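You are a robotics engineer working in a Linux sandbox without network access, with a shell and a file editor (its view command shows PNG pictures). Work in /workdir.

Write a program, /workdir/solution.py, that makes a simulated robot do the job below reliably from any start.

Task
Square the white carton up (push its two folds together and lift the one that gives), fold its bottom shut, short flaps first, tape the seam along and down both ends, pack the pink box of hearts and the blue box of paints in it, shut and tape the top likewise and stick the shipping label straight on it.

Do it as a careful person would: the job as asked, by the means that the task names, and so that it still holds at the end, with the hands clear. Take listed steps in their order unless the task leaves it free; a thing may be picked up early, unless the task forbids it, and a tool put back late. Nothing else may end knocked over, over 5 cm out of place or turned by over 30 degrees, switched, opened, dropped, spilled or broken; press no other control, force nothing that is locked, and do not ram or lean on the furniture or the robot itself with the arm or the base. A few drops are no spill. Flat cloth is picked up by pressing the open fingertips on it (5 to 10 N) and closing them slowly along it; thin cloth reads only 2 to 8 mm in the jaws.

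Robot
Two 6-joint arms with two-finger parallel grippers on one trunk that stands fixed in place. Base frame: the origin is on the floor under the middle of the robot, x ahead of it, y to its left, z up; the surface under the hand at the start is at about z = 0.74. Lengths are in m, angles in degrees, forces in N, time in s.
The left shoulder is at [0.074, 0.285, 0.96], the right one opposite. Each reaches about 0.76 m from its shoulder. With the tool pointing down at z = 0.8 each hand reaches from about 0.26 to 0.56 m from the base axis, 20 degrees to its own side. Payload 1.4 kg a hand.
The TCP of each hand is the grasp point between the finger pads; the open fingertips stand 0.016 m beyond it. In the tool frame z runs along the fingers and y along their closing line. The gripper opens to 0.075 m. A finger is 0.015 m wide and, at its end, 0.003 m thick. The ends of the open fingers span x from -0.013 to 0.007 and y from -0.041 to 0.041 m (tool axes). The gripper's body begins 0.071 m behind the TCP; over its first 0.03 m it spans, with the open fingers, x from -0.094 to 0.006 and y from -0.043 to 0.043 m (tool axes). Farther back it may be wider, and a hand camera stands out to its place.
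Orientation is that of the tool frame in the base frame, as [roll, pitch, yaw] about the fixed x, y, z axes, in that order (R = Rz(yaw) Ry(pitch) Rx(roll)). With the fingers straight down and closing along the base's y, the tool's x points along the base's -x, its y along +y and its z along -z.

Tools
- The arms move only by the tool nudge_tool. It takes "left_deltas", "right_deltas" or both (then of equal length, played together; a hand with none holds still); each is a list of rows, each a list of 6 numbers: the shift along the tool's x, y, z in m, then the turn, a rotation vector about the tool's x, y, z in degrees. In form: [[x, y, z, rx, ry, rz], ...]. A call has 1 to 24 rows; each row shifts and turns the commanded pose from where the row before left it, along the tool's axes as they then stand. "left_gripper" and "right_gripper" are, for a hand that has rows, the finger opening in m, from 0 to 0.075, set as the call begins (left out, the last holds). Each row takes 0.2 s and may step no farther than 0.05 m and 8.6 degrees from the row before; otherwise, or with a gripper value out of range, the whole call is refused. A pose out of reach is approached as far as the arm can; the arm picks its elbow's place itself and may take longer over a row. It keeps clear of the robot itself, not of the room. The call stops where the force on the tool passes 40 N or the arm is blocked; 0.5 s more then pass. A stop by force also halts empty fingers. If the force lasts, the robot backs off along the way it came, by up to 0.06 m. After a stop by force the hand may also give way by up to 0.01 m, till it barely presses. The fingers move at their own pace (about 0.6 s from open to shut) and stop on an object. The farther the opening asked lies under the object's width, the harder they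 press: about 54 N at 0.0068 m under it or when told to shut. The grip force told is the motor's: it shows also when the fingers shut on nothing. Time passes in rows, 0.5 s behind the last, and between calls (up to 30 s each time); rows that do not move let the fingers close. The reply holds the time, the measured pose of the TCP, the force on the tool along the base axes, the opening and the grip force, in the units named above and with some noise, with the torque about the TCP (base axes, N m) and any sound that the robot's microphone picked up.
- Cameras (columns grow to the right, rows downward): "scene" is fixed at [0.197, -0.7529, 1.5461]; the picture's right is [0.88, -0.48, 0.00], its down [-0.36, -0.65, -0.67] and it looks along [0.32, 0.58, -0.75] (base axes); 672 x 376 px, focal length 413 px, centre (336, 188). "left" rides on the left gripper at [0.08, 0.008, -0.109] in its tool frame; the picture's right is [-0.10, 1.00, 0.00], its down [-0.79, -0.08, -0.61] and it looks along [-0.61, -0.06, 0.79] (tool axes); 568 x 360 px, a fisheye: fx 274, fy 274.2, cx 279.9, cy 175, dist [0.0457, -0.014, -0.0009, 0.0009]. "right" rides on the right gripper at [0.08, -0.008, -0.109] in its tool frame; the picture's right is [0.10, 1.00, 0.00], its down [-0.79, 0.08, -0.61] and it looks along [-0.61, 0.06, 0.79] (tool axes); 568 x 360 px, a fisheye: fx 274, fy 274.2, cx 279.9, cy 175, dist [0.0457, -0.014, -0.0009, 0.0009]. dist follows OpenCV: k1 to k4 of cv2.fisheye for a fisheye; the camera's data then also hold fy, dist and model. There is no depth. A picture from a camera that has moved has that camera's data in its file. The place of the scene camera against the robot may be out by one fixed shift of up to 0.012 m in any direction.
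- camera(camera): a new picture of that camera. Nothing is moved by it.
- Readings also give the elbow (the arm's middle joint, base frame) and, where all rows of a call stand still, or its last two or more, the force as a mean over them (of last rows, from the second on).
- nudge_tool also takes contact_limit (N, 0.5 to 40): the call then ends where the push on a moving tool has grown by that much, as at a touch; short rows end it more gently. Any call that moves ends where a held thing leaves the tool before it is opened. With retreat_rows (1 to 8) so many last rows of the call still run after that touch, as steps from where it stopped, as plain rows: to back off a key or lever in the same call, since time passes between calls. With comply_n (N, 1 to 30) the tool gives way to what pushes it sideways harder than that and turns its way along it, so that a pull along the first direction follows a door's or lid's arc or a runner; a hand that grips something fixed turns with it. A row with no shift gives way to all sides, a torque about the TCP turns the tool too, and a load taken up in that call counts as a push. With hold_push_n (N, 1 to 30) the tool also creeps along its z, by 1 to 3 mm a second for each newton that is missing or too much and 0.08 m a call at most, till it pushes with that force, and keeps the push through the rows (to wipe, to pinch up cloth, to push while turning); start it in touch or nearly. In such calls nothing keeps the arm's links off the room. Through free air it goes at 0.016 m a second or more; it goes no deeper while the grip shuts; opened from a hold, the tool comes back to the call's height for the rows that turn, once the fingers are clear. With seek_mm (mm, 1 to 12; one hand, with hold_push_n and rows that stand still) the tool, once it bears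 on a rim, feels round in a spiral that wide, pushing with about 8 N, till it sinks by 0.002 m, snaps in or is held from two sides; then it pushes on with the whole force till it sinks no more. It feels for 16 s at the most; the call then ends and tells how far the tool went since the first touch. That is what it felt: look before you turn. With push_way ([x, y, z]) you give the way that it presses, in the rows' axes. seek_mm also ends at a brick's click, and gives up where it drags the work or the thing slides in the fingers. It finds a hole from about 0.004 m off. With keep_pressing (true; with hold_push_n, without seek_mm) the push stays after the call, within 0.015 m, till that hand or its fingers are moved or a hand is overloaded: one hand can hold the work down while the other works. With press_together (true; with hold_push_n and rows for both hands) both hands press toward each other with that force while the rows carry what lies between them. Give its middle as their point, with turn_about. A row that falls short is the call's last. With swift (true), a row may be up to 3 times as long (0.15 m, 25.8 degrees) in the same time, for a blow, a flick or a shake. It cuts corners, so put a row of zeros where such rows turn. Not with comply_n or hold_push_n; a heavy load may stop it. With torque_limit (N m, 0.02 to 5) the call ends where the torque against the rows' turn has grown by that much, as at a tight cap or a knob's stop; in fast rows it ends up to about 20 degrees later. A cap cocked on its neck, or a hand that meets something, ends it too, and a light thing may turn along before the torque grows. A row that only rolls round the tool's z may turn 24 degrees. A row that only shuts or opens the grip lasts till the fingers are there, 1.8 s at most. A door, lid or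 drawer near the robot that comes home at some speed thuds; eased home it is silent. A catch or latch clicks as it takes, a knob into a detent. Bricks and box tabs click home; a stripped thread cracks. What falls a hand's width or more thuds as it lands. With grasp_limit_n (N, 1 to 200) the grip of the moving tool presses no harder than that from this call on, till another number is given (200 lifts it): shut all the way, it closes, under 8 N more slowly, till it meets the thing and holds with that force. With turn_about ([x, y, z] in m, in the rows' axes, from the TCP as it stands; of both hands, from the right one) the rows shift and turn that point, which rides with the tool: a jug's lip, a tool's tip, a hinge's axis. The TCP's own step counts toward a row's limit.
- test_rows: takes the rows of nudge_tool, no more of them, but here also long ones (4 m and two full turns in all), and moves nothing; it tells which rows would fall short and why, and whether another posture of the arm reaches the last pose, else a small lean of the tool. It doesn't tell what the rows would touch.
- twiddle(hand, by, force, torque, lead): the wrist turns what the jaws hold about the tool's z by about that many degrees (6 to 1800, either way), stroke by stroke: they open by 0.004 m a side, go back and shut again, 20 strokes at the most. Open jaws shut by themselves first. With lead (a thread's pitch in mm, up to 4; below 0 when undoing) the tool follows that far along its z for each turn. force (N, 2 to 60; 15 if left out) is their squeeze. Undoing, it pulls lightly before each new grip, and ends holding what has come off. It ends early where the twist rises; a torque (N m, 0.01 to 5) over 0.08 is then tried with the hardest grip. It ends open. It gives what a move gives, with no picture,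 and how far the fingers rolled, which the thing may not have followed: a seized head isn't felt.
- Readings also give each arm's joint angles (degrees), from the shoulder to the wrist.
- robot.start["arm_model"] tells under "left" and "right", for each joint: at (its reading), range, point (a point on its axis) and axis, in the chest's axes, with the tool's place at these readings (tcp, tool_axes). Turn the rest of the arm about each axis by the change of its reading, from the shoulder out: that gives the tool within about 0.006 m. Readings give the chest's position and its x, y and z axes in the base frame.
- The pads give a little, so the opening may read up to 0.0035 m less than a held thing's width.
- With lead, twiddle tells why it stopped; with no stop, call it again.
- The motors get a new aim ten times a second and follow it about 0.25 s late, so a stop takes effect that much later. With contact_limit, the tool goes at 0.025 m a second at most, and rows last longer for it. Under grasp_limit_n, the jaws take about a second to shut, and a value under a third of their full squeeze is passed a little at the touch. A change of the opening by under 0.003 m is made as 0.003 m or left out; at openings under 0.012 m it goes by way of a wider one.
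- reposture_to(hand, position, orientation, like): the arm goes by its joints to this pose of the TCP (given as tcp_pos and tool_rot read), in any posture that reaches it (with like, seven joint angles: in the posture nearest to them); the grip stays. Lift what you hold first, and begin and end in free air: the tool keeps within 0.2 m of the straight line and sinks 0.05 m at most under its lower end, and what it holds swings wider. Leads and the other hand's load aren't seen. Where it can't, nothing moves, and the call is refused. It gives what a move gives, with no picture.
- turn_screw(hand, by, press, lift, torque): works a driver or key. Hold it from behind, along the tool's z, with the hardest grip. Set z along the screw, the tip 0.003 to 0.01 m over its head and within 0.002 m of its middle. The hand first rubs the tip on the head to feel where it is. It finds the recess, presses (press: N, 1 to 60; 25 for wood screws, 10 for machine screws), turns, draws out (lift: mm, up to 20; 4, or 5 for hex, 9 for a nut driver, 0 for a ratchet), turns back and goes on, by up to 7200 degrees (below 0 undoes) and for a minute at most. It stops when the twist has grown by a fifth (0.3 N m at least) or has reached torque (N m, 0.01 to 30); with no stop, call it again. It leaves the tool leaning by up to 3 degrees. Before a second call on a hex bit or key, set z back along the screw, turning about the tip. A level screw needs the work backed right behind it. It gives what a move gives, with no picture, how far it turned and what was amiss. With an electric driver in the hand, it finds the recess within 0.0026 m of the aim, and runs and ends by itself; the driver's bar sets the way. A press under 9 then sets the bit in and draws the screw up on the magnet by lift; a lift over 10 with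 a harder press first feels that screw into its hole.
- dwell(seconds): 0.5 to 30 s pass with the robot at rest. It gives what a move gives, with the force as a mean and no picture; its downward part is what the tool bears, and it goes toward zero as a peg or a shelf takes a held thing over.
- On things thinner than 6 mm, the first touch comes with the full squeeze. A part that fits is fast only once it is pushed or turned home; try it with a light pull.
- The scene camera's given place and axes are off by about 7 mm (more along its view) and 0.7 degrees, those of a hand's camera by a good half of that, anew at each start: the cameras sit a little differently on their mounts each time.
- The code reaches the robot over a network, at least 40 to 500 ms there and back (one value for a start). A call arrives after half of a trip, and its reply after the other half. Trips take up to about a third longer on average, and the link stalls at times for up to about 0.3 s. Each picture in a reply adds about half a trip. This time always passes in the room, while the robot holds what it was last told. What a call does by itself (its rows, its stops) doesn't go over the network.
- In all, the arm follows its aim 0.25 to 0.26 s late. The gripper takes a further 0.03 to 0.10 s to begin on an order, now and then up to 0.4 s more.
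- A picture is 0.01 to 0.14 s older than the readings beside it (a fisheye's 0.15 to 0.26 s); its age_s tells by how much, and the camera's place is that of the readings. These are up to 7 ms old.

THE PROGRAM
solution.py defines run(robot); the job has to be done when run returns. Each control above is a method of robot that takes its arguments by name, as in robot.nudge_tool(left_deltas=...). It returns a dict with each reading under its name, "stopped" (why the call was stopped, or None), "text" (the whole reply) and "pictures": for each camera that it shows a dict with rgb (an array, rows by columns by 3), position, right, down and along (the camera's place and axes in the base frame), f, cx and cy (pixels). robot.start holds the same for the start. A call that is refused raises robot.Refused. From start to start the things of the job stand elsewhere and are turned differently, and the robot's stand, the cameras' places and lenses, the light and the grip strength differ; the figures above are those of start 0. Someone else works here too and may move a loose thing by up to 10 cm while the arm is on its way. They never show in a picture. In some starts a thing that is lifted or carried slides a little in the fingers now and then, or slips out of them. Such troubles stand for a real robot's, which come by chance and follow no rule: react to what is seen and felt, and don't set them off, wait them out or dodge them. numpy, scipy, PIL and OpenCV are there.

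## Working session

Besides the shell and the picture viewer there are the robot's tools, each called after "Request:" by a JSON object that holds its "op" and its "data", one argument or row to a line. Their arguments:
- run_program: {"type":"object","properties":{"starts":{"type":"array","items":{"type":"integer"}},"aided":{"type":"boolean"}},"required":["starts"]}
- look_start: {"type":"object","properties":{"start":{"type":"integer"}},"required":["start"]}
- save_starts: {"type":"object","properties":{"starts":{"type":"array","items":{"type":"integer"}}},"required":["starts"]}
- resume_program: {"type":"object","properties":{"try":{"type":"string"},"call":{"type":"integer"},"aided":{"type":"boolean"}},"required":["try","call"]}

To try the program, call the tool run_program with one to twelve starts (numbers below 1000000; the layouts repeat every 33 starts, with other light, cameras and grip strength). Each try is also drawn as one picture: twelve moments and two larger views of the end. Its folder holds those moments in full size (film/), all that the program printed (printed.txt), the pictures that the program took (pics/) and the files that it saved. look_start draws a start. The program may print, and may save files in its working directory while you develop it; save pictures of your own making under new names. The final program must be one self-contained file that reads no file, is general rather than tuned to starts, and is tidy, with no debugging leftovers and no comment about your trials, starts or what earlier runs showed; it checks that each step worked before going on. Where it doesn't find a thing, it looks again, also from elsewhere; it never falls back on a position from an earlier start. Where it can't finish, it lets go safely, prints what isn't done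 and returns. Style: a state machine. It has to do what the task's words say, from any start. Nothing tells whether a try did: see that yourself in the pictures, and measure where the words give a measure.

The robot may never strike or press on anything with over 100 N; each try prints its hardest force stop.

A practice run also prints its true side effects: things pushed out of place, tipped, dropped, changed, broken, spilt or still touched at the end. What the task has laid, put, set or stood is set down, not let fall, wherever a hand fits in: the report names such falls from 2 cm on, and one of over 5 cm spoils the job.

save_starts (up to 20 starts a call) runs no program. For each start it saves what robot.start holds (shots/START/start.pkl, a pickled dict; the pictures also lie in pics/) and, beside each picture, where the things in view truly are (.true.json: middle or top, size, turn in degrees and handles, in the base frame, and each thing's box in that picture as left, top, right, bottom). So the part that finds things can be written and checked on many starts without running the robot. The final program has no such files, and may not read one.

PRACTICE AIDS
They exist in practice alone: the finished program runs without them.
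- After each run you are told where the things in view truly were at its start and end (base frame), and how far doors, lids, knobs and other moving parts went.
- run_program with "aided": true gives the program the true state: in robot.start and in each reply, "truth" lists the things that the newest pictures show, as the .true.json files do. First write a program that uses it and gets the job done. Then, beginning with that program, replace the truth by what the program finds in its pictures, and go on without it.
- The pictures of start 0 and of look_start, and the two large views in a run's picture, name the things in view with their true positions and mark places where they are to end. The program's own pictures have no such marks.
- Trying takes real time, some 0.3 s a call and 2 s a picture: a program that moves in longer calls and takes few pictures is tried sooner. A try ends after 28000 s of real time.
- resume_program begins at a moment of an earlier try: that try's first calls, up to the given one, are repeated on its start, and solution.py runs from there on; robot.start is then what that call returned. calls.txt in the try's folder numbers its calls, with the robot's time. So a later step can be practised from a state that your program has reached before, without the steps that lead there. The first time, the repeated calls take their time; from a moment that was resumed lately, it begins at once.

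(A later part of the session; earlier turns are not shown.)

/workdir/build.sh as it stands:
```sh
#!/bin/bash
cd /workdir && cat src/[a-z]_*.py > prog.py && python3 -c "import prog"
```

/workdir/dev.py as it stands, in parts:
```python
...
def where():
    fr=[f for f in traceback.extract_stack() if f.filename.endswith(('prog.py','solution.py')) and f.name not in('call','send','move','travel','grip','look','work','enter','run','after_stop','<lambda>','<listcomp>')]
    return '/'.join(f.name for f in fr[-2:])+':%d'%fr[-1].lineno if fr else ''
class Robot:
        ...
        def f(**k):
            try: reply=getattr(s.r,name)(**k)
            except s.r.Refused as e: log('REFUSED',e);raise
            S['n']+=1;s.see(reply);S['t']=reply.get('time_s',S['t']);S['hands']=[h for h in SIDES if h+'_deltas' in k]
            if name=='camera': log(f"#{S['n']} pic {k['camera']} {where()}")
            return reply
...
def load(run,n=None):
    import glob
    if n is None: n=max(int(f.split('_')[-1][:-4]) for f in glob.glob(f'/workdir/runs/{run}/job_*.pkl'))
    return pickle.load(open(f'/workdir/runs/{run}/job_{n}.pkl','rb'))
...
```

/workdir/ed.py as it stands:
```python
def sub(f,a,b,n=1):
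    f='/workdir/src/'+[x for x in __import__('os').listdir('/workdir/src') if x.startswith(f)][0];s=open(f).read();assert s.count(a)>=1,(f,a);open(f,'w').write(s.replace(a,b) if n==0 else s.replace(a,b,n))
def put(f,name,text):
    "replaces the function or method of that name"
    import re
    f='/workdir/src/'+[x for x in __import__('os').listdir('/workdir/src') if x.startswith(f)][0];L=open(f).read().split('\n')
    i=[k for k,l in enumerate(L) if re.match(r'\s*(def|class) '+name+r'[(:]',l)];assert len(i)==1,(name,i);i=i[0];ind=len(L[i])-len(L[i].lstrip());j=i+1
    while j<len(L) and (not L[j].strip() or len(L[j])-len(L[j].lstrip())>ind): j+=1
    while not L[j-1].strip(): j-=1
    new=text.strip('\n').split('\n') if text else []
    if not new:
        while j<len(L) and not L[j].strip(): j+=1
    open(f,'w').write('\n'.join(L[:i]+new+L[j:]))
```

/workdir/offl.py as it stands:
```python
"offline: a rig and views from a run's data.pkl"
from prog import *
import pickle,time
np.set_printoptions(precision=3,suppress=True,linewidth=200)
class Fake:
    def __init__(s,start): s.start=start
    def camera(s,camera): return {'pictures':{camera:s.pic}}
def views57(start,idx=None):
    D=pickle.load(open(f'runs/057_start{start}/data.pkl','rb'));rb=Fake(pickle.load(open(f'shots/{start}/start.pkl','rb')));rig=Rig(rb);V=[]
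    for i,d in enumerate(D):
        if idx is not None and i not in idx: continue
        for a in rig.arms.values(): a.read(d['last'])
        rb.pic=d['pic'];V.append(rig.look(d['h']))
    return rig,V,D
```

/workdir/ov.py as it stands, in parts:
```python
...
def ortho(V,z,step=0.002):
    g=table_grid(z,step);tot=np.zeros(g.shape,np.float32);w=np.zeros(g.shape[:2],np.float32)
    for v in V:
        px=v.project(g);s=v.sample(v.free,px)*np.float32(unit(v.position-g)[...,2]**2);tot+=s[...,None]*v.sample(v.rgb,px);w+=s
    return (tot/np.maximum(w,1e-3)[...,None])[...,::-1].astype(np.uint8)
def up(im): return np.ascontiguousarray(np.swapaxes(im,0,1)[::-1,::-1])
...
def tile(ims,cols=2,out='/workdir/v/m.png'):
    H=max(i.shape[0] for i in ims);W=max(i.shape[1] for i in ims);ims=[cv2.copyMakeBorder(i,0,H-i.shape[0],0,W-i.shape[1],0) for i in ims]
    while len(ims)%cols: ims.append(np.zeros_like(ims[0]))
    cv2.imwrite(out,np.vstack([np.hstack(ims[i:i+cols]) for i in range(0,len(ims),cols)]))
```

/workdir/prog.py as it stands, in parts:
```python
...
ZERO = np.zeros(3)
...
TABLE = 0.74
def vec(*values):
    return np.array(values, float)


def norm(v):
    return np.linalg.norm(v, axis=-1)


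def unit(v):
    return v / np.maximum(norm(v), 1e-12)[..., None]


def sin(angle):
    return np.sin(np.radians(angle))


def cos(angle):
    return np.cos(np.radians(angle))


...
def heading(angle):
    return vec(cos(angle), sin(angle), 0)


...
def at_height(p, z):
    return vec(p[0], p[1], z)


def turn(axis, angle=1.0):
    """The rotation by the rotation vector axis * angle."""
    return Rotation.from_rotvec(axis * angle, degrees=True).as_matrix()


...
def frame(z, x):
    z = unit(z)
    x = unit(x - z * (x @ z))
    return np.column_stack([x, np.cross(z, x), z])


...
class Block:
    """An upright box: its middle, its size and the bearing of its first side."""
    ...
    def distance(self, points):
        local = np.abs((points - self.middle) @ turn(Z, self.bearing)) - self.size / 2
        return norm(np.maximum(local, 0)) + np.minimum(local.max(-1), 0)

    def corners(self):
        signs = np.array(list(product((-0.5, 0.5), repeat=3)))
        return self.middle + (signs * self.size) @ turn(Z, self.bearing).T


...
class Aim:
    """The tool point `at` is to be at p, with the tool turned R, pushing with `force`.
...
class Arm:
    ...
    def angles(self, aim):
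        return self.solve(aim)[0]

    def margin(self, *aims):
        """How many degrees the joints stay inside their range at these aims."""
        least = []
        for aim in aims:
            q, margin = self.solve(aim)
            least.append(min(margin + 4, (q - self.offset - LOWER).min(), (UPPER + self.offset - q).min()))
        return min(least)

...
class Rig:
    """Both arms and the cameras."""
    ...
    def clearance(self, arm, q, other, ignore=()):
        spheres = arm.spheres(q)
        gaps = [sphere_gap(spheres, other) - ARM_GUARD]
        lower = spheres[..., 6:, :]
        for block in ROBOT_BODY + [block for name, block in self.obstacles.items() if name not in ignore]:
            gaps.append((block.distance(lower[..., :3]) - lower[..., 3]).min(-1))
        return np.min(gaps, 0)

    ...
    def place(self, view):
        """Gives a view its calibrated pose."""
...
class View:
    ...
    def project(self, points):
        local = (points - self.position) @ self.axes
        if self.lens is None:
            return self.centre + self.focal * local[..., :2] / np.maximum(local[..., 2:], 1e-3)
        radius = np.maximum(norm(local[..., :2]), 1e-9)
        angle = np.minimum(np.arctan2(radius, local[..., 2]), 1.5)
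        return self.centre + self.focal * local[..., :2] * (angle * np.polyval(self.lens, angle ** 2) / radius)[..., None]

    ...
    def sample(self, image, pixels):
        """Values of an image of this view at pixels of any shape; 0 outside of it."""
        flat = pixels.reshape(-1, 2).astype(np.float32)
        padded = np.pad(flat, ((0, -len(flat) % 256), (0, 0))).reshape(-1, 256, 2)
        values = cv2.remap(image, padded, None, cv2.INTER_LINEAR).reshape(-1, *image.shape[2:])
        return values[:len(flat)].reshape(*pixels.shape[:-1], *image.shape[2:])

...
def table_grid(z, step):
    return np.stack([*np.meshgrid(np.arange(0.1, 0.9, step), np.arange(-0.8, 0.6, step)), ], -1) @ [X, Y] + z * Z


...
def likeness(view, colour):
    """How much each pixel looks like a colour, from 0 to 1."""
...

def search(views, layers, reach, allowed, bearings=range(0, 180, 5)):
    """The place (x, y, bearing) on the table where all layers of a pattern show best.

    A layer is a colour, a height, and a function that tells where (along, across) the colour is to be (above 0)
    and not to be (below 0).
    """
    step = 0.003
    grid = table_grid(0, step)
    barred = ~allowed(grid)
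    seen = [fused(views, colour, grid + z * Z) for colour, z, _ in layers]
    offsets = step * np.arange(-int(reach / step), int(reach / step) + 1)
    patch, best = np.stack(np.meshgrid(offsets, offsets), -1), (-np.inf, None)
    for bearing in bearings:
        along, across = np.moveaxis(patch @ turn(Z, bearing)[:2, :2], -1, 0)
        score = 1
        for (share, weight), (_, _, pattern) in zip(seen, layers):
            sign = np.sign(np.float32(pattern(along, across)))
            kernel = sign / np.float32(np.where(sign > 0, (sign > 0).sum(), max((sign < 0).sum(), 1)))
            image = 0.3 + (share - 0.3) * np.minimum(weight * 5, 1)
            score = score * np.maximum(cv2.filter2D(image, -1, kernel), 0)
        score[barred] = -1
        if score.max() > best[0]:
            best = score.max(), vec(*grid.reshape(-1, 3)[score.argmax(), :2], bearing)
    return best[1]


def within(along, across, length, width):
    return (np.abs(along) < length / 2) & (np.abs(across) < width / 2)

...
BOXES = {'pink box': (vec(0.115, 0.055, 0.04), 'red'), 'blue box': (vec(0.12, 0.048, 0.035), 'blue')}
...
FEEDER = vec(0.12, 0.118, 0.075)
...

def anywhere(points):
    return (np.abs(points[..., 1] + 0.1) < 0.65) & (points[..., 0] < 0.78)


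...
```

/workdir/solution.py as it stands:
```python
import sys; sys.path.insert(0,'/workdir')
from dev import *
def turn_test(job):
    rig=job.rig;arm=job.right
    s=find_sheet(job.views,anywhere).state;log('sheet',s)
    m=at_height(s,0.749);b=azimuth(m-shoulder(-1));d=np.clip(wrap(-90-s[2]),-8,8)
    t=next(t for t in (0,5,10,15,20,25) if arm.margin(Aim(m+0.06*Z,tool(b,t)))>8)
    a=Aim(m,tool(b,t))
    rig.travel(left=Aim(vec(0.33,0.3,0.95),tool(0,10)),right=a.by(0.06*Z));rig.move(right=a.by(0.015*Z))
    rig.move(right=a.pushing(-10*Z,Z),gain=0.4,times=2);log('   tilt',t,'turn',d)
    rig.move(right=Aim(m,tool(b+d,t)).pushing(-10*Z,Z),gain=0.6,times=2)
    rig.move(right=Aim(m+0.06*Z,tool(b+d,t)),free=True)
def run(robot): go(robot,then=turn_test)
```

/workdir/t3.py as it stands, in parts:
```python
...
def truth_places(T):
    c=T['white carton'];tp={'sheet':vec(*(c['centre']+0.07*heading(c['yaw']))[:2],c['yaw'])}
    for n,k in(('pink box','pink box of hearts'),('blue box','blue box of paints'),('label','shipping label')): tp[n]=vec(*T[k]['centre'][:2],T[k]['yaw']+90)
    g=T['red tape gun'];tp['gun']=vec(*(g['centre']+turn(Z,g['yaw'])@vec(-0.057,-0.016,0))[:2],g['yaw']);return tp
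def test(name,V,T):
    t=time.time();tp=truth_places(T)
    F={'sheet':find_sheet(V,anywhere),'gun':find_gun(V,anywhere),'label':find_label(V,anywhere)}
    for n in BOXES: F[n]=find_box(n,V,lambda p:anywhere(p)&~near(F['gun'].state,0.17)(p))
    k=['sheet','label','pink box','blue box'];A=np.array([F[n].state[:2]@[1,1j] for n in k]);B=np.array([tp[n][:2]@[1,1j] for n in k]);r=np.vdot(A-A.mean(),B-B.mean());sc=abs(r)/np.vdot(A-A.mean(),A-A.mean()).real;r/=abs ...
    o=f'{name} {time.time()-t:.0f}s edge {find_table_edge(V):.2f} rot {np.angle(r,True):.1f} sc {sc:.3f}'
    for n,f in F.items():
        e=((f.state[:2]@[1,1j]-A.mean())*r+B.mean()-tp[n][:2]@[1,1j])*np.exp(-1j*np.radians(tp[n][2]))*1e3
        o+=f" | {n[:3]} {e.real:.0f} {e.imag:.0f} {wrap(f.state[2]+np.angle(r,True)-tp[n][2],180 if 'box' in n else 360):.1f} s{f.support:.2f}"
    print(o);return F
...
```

View /workdir/v/m.png

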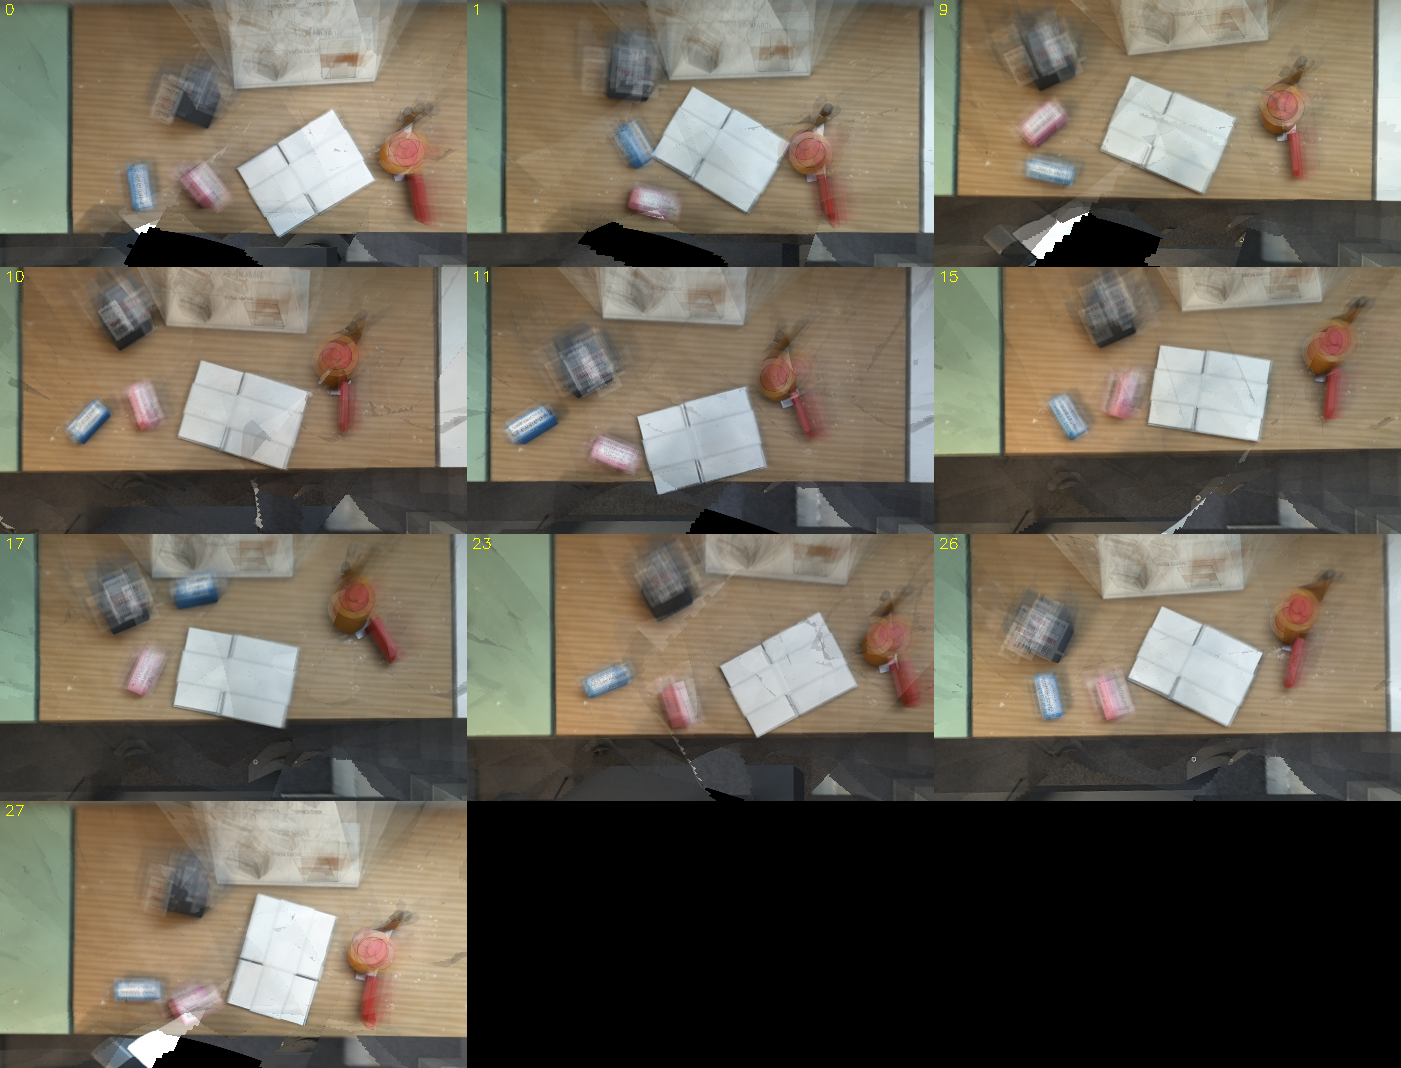

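```bash
cd /workdir
grep -n "flip\|shove" runs/054_start18/solution.py runs/056_start18/solution.py | head; cat runs/056_start18/solution.py | head -30; python3 - <<'E'
from ed import *
put('d','search','''
def search(views, layers, reach, allowed, bearings=range(0, 180, 5)):
    """The place (x, y, bearing) on the table where all layers of a pattern show best.

    A layer is a colour, a height, and a function that tells where (along, across) the colour is to be (above 0)
    and not to be (below 0).
    """
    step = 0.003
    grid, rim = table_grid(0, step), int(reach / step)
    rows, columns = np.nonzero(allowed(grid))
    grid = grid[max(rows.min() - rim, 0):rows.max() + rim, max(columns.min() - rim, 0):columns.max() + rim]
    barred = ~allowed(grid)
    seen = [fused(views, lambda view: likeness(view, colour), grid + z * Z) for colour, z, _ in layers]
    offsets = step * np.arange(-rim, rim + 1)
    patch, best = np.stack(np.meshgrid(offsets, offsets), -1), (-np.inf, None)
    for bearing in bearings:
        along, across = np.moveaxis(patch @ turn(Z, bearing)[:2, :2], -1, 0)
        score = 1
        for (share, weight), (_, _, pattern) in zip(seen, layers):
            sign = np.sign(np.float32(pattern(along, across)))
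            kernel = sign / np.float32(np.where(sign > 0, (sign > 0).sum(), max((sign < 0).sum(), 1)))
            image = 0.3 + (share - 0.3) * np.minimum(weight * 5, 1)
            score = score * np.maximum(cv2.filter2D(image, -1, kernel), 0)
        score[barred] = -1
        if score.max() > best[0]:
            best = score.max(), vec(*grid.reshape(-1, 3)[score.argmax(), :2], bearing)
    return best[1]
''')
put('d','fused','''
def fused(views, image, points):
    """The mean of an image of each view at points, over the views that show them, and the weight of that mean."""
    total, weight = np.zeros((2, *points.shape[:-1]), np.float32)
    for view in views:
        pixels = view.project(points)
        shown = view.sample(view.free, pixels) * np.float32(unit(view.position - points)[..., 2] ** 2)
        total += shown * view.sample(image(view), pixels)
        weight += shown
    return total / np.maximum(weight, 1e-3), weight
''')
put('e','find_table_edge','''
def find_table(views):
    """Where the wooden table begins ahead of the robot, and where it ends on the left."""
    grid = table_grid(TABLE, 0.004)
    warmth, weight = fused(views, lambda view: view.rgb @ np.float32([1, 0, -0.6]), grid)
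    xs, ys = grid[0, :, 0], grid[:, 0, 1]
    ahead = np.median(warmth[np.abs(ys + 0.1) < 0.45], 0)
    front = xs[2 + np.argmax((ahead[4:] - ahead[:-4]) * (xs[2:-2] < 0.42) * (xs[2:-2] > 0.14))]
    redness = fused(views, lambda view: view.rgb @ np.float32([1, -1, 0]), grid)[0]
    across = np.median(redness[:, np.abs(xs - front - 0.17) < 0.15], 1)
    return front, ys[3 + np.argmax((across[:-6] - across[6:]) * (ys[3:-3] > 0.25))]


def find_leaflet(marks, things):
    """A block round the marks that stand above the table and belong to none of the things."""
    above = (marks[:, 2] > TABLE + 0.02) & (marks[:, 2] < TABLE + 0.2) & (np.abs(marks[:, 0] - 0.72) < 0.2)
    marks = marks[above & (np.abs(marks[:, 1] + 0.2) < 0.45) & np.all([b.distance(marks) > 0.03 for b in things], 0)]
    for reach in (0.3, 0.28):
        marks = marks[norm((marks - np.median(marks, 0)) * vec(2.5, 1, 0)) < reach]
    bearing = -np.degrees(np.linalg.lstsq(np.c_[marks[:, 1:], np.ones(len(marks))], marks[:, 0], rcond=None)[0][0])
    low, high = np.percentile(marks @ turn(Z, bearing), [2, 98], axis=0) + np.outer([-1, 1], vec(0.025, 0.05, 0))
    return Block(at_height(turn(Z, bearing) @ (low + high) / 2, TABLE), at_height(high - low, 0.54), bearing)
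''')
sub('e','''def anywhere(points):''','''def block_at(place, size, shift=ZERO):
    """The block of a thing that stands on the table."""
    return Block(at_height(place, TABLE + size[2] / 2) + turn(Z, place[2]) @ shift, size, place[2])


def anywhere(points):''')
E
./build.sh; cat > t9.py <<'E'
from t3 import *
ims=[]
for s in(0,1,9,10,11,15,17,23,26,27):
    job,_,T=load(f'059_start{s}');V=job.views;tp=truth_places(T)
    B=[block_at(tp['label'],FEEDER,0.033*X),block_at(tp['gun'],vec(0.31,0.125,0.058),vec(0.055,0.016,0))]+[block_at(tp[n],BOXES[n][0]) for n in BOXES]
    e=find_table(V);L=find_leaflet(job.marks,B);B.append(L)
    im=up(ortho(V,0.745,0.003));px=lambda p:(int((0.6-p[1])/0.003),int((0.9-p[0])/0.003))
    for b in B: cv2.polylines(im,[np.array([px(p) for p in b.corners()[[0,2,6,4]]])],True,(0,0,255))
    cv2.polylines(im,[np.array([px(p) for p in((e[0],-0.8),e,(0.9,e[1]))])],False,(255,0,0))
    cv2.putText(im,str(s),(4,14),0,0.5,(0,255,255),1);ims.append(im)
tile(ims,3)
E
python3 t9.py
```

```text
runs/054_start18/solution.py:11:    shove(b,c-Z*0.06,u,m+Z*0.012,U)
runs/054_start18/solution.py:13:    flip(b,m,U)
runs/056_start18/solution.py:21:    shove(b,c-Z*0.035,u,P(0.40,-0.07,0.809),Rz(-88)[:,0]);st[0]=P(0.4,-0.07,0.844)
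import sys; sys.path.insert(0,'/workdir')
from steps import *
def run(robot):
    b=Rig(robot,('054_start18',240));r=b.right;l=b.left
    st=[P(0.376,0,0.844),-88]
    def where():
        if not DRY: b.snap('scene')
        c,u,v=cframe(b,'top',st)
        if not DRY and 'white carton back top flap' not in truth(b.last): print('guess')
        return c*[1,1,0]+Z*0.844,u,v
    c,u,v=where()
    for name,top,p,az in (('pink box of hearts',0.79,P(0.326,0.359,0),2),('blue box of paints',0.825,P(0.488,0.243,0),8)):
        b.travel(left=Aim(p+Z*0.88,outward('left',p,az,12)),grip={'left':0.075})
        def look():
            if DRY: return p,az
            b.snap('left','scene');t=truth(b.last)[name];print(t['centre']);return P(*t['centre']),(t['yaw']%180)-90
        pick(b,look,top=0.78 if top<0.8 else 0.775);pack(b,c,u,top)
        if not DRY: print(truth(b.last).get(name,{}).get('centre'))
        b.travel(left=Aim(P(0.36,0.25,0.95),tool(-40,20,0)))
    b.travel(right=Aim(P(0.38,-0.26,0.90),tool(40,45,0)),left=Aim(P(0.40,0.2,0.90),tool(-65,50,0)))
    shove(b,c-Z*0.035,u,P(0.40,-0.07,0.809),Rz(-88)[:,0]);st[0]=P(0.4,-0.07,0.844)
    b.move(left=l.aim.by(Z*0.14+P(0,0.03,0)),right=r.aim.by(Z*0.14-P(0,0.03,0)),free=True)
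    shortflaps(b,where);b.snap('left')
    longflaps(b,where);b.snap('left')
    takegun(b,P(0.36,-0.53,0.769),65);tape(b,where);putgun(b,P(0.36,-0.53,0.769),65)
    b.travel(left=Aim(P(0.40,0.10,0.90),tool(-85,45)),grip={'left':0.075});b.snap('left','scene')
```

View /workdir/v/m.png

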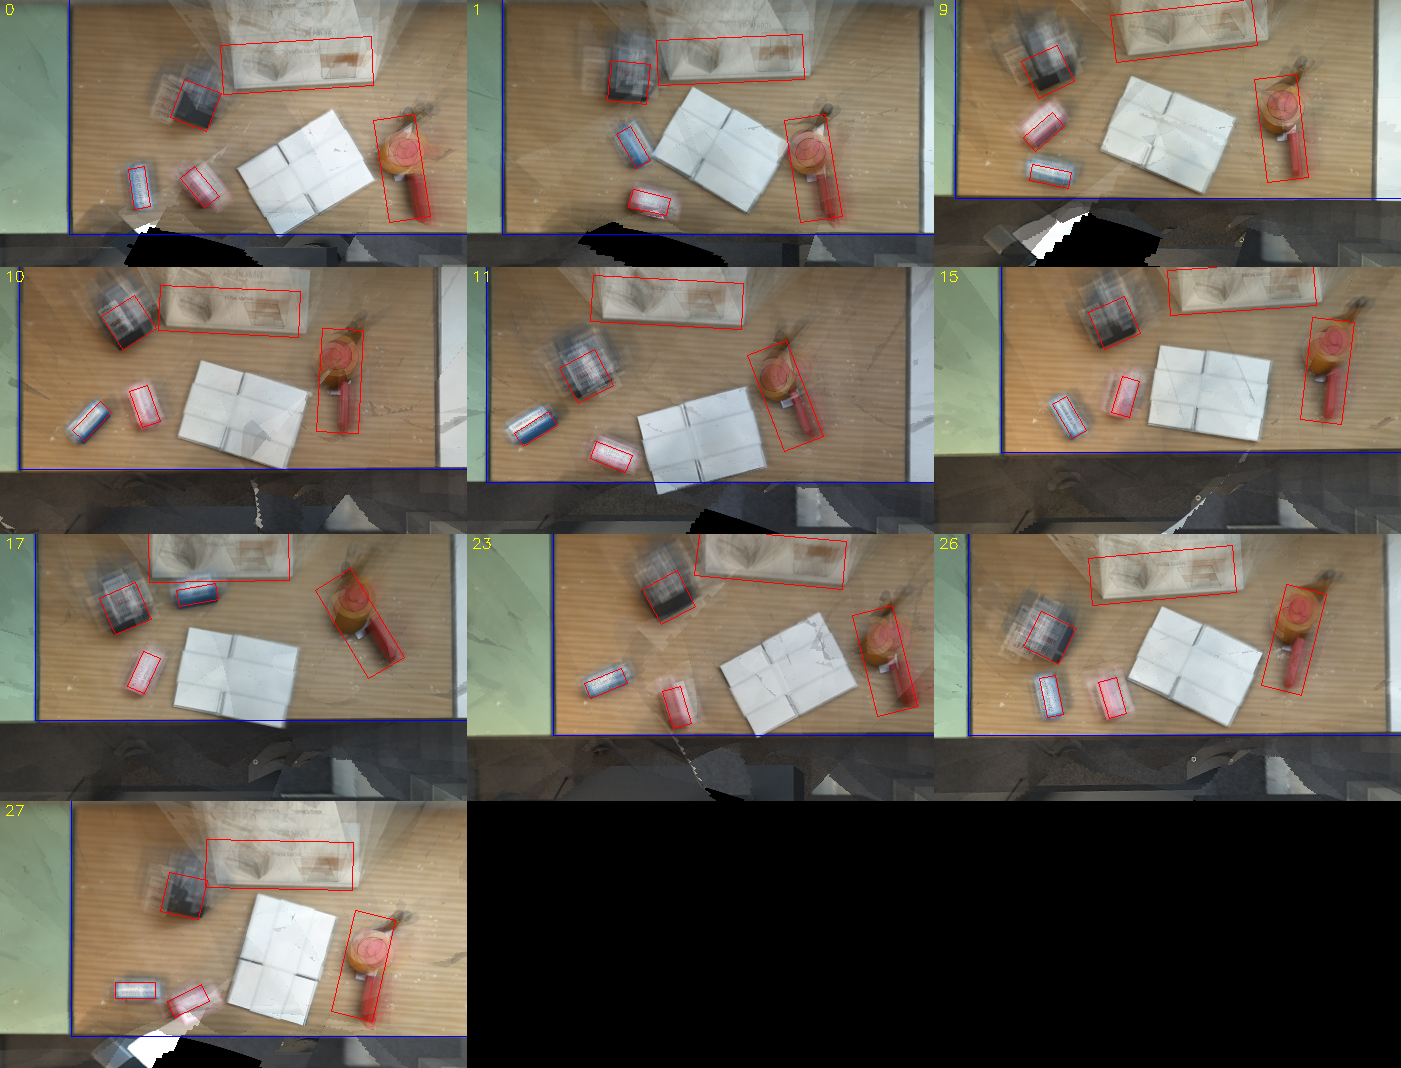

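```bash
cd /workdir && sed -n 4,16p runs/054_start18/solution.py; cat > t10.py <<'E'
from offl import *
rb=Fake(pickle.load(open('shots/0/start.pkl','rb')));rig=Rig(rb)
for a in rig.arms.values(): a.gap=0
def clamp(side,m,az,th,beta,roll):
    u=heading(az);v=heading(az+90);n=u*side;e=v*cos(th)-Z*sin(th)
    return Aim(m-n*0.104,frame(n*cos(beta)+e*sin(beta),e*cos(beta)-n*sin(beta))@turn(Z,-side*roll))
far=np.array([[5.,5,5,0.01]])
def ev(arm,x,y,az,beta,th0,dth,r0,total,zs):
    A=[clamp(arm.side,vec(x,y,z),az,th0+dth*t,beta,r0+(total-dth)*t) for z,t in zs]
    m=arm.margin(*A)
    if m<-5: return m
    return min(m,1000*rig.clearance(arm,np.array([arm.angles(a) for a in A]),far).min()+8)
for name,total,zs in(('stand',90,[(0.812,0),(0.90,0.2),(0.915,0.6),(0.89,1)]),('flip',166,[(0.85,0),(0.895,0),(0.895,.3),(0.895,.6),(0.895,1),(0.805,1)])):
  for beta in(12,15):
    for x in(0.35,0.38,0.41,0.44):
        o=f'{name} b{beta} x{x}'
        for y in(0.03,0,-0.03,-0.065):
            B=[max((ev(arm,x,y,-90,beta,th0,dth,r0,total,zs),th0,dth,r0) for th0 in(0,15,30,45,60) for dth in(0,15,30) for r0 in(-45,-30,-15,0)) for arm in rig.arms.values()]
            o+=f' | y{y} '+' '.join('%.0f(%d %d %d)'%b for b in B)
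        print(o)
E
time python3 t10.py
```

```text
    b=Rig(robot,('050_start18',202));r=b.right;l=b.left
    if not DRY: b.snap('scene')
    c,u,v=cframe(b,default=(P(0.40,-0.10,0.914),-86))
    b.travel(left=Aim(P(0.36,0.2,0.92),tool(-20,15)))
    pick(b,P(0.339,0.122,0),27,0.78);put(b,P(0.33,0.36,0),0,0.78)
    b.travel(right=Aim(P(0.38,-0.36,0.93),tool(40,45,0)),left=Aim(P(0.40,0.14,0.94),tool(-65,60,0)))
    m=P(0.39,0,0.842)
    shove(b,c-Z*0.06,u,m+Z*0.012,U)
    if not DRY: c,u,v=cframe(b);print(c,azim(u));m=c-Z*0.07
    flip(b,m,U)
    b.travel(right=Aim(P(0.30,-0.40,0.93),tool(0,20,0)),left=Aim(P(0.36,0.25,0.95),tool(-40,30,0)))
    b.snap('scene','left')
    if not DRY: c,u,v=cframe(b,'top');print(c,azim(u))
stand b12 x0.35 | y0.03 9(45 30 0) 12(60 30 -15) | y0 13(60 0 -30) 13(60 0 -30) | y-0.03 12(60 30 -15) 9(45 30 0) | y-0.065 8(60 30 0) -17(60 30 0)
stand b12 x0.38 | y0.03 9(45 30 0) 16(60 0 -30) | y0 13(45 0 -15) 13(45 0 -15) | y-0.03 16(60 0 -30) 9(45 30 0) | y-0.065 13(60 30 -15) -7(15 30 0)
stand b12 x0.41 | y0.03 10(60 30 -15) 16(60 0 -30) | y0 13(45 0 -15) 13(45 0 -15) | y-0.03 16(60 0 -30) 10(60 30 -15) | y-0.065 20(60 0 -15) 2(15 30 0)
stand b12 x0.44 | y0.03 10(60 30 -15) 16(45 0 -30) | y0 12(45 0 -15) 12(45 0 -15) | y-0.03 16(45 0 -30) 10(60 30 -15) | y-0.065 19(60 0 -30) 3(15 30 0)
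stand b15 x0.35 | y0.03 13(60 30 -15) 17(60 15 -15) | y0 16(60 0 -30) 16(60 0 -30) | y-0.03 17(60 15 -15) 13(60 30 -15) | y-0.065 14(60 30 0) 3(15 30 0)
stand b15 x0.38 | y0.03 13(60 30 -15) 20(60 0 -30) | y0 16(45 0 0) 16(45 0 0) | y-0.03 20(60 0 -30) 13(60 30 -15) | y-0.065 18(60 30 -15) 4(15 30 0)
stand b15 x0.41 | y0.03 13(60 30 -15) 19(60 0 -30) | y0 16(45 0 -15) 16(45 0 -15) | y-0.03 19(60 0 -30) 13(60 30 -15) | y-0.065 23(60 0 -15) 6(15 30 0)
stand b15 x0.44 | y0.03 13(60 30 -15) 20(45 0 -15) | y0 16(45 0 -15) 16(45 0 -15) | y-0.03 20(45 0 -15) 13(60 30 -15) | y-0.065 23(60 0 -30) 8(30 30 0)
flip b12 x0.35 | y0.03 9(45 30 -15) 15(60 0 -30) | y0 12(45 0 -30) 12(45 0 -30) | y-0.03 15(60 0 -30) 9(45 30 -15) | y-0.065 15(60 30 -15) -17(60 30 0)
flip b12 x0.38 | y0.03 9(45 30 -15) 15(60 0 -30) | y0 11(45 0 -30) 11(45 0 -30) | y-0.03 15(60 0 -30) 9(45 30 -15) | y-0.065 19(60 0 -30) -7(15 30 0)
flip b12 x0.41 | y0.03 10(60 30 -15) 15(45 0 -30) | y0 11(30 0 0) 11(30 0 0) | y-0.03 15(45 0 -30) 10(60 30 -15) | y-0.065 19(60 0 -45) 2(15 30 0)
flip b12 x0.44 | y0.03 10(60 30 -15) 15(45 0 -30) | y0 11(30 0 -15) 11(30 0 -15) | y-0.03 15(45 0 -30) 10(60 30 -15) | y-0.065 19(45 0 -15) 3(15 30 0)
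flip b15 x0.35 | y0.03 13(60 30 -15) 17(60 0 -15) | y0 14(60 0 -30) 14(60 0 -30) | y-0.03 17(60 0 -15) 13(60 30 -15) | y-0.065 20(60 15 -15) 4(15 30 0)
flip b15 x0.38 | y0.03 13(60 30 -15) 18(60 0 -30) | y0 14(45 0 -15) 14(45 0 -15) | y-0.03 18(60 0 -30) 13(60 30 -15) | y-0.065 22(60 0 -30) 5(15 30 0)
flip b15 x0.41 | y0.03 13(60 30 -15) 18(45 0 -30) | y0 14(45 0 -15) 14(45 0 -15) | y-0.03 18(45 0 -30) 13(60 30 -15) | y-0.065 21(60 0 -30) 6(15 30 0)
flip b15 x0.44 | y0.03 13(60 30 -15) 18(45 0 -15) | y0 14(30 0 -15) 14(30 0 -15) | y-0.03 18(45 0 -15) 13(60 30 -15) | y-0.065 22(45 0 -15) 8(30 30 0)
real	0m9.301s
user	0m9.261s
sys	0m0.068s
```

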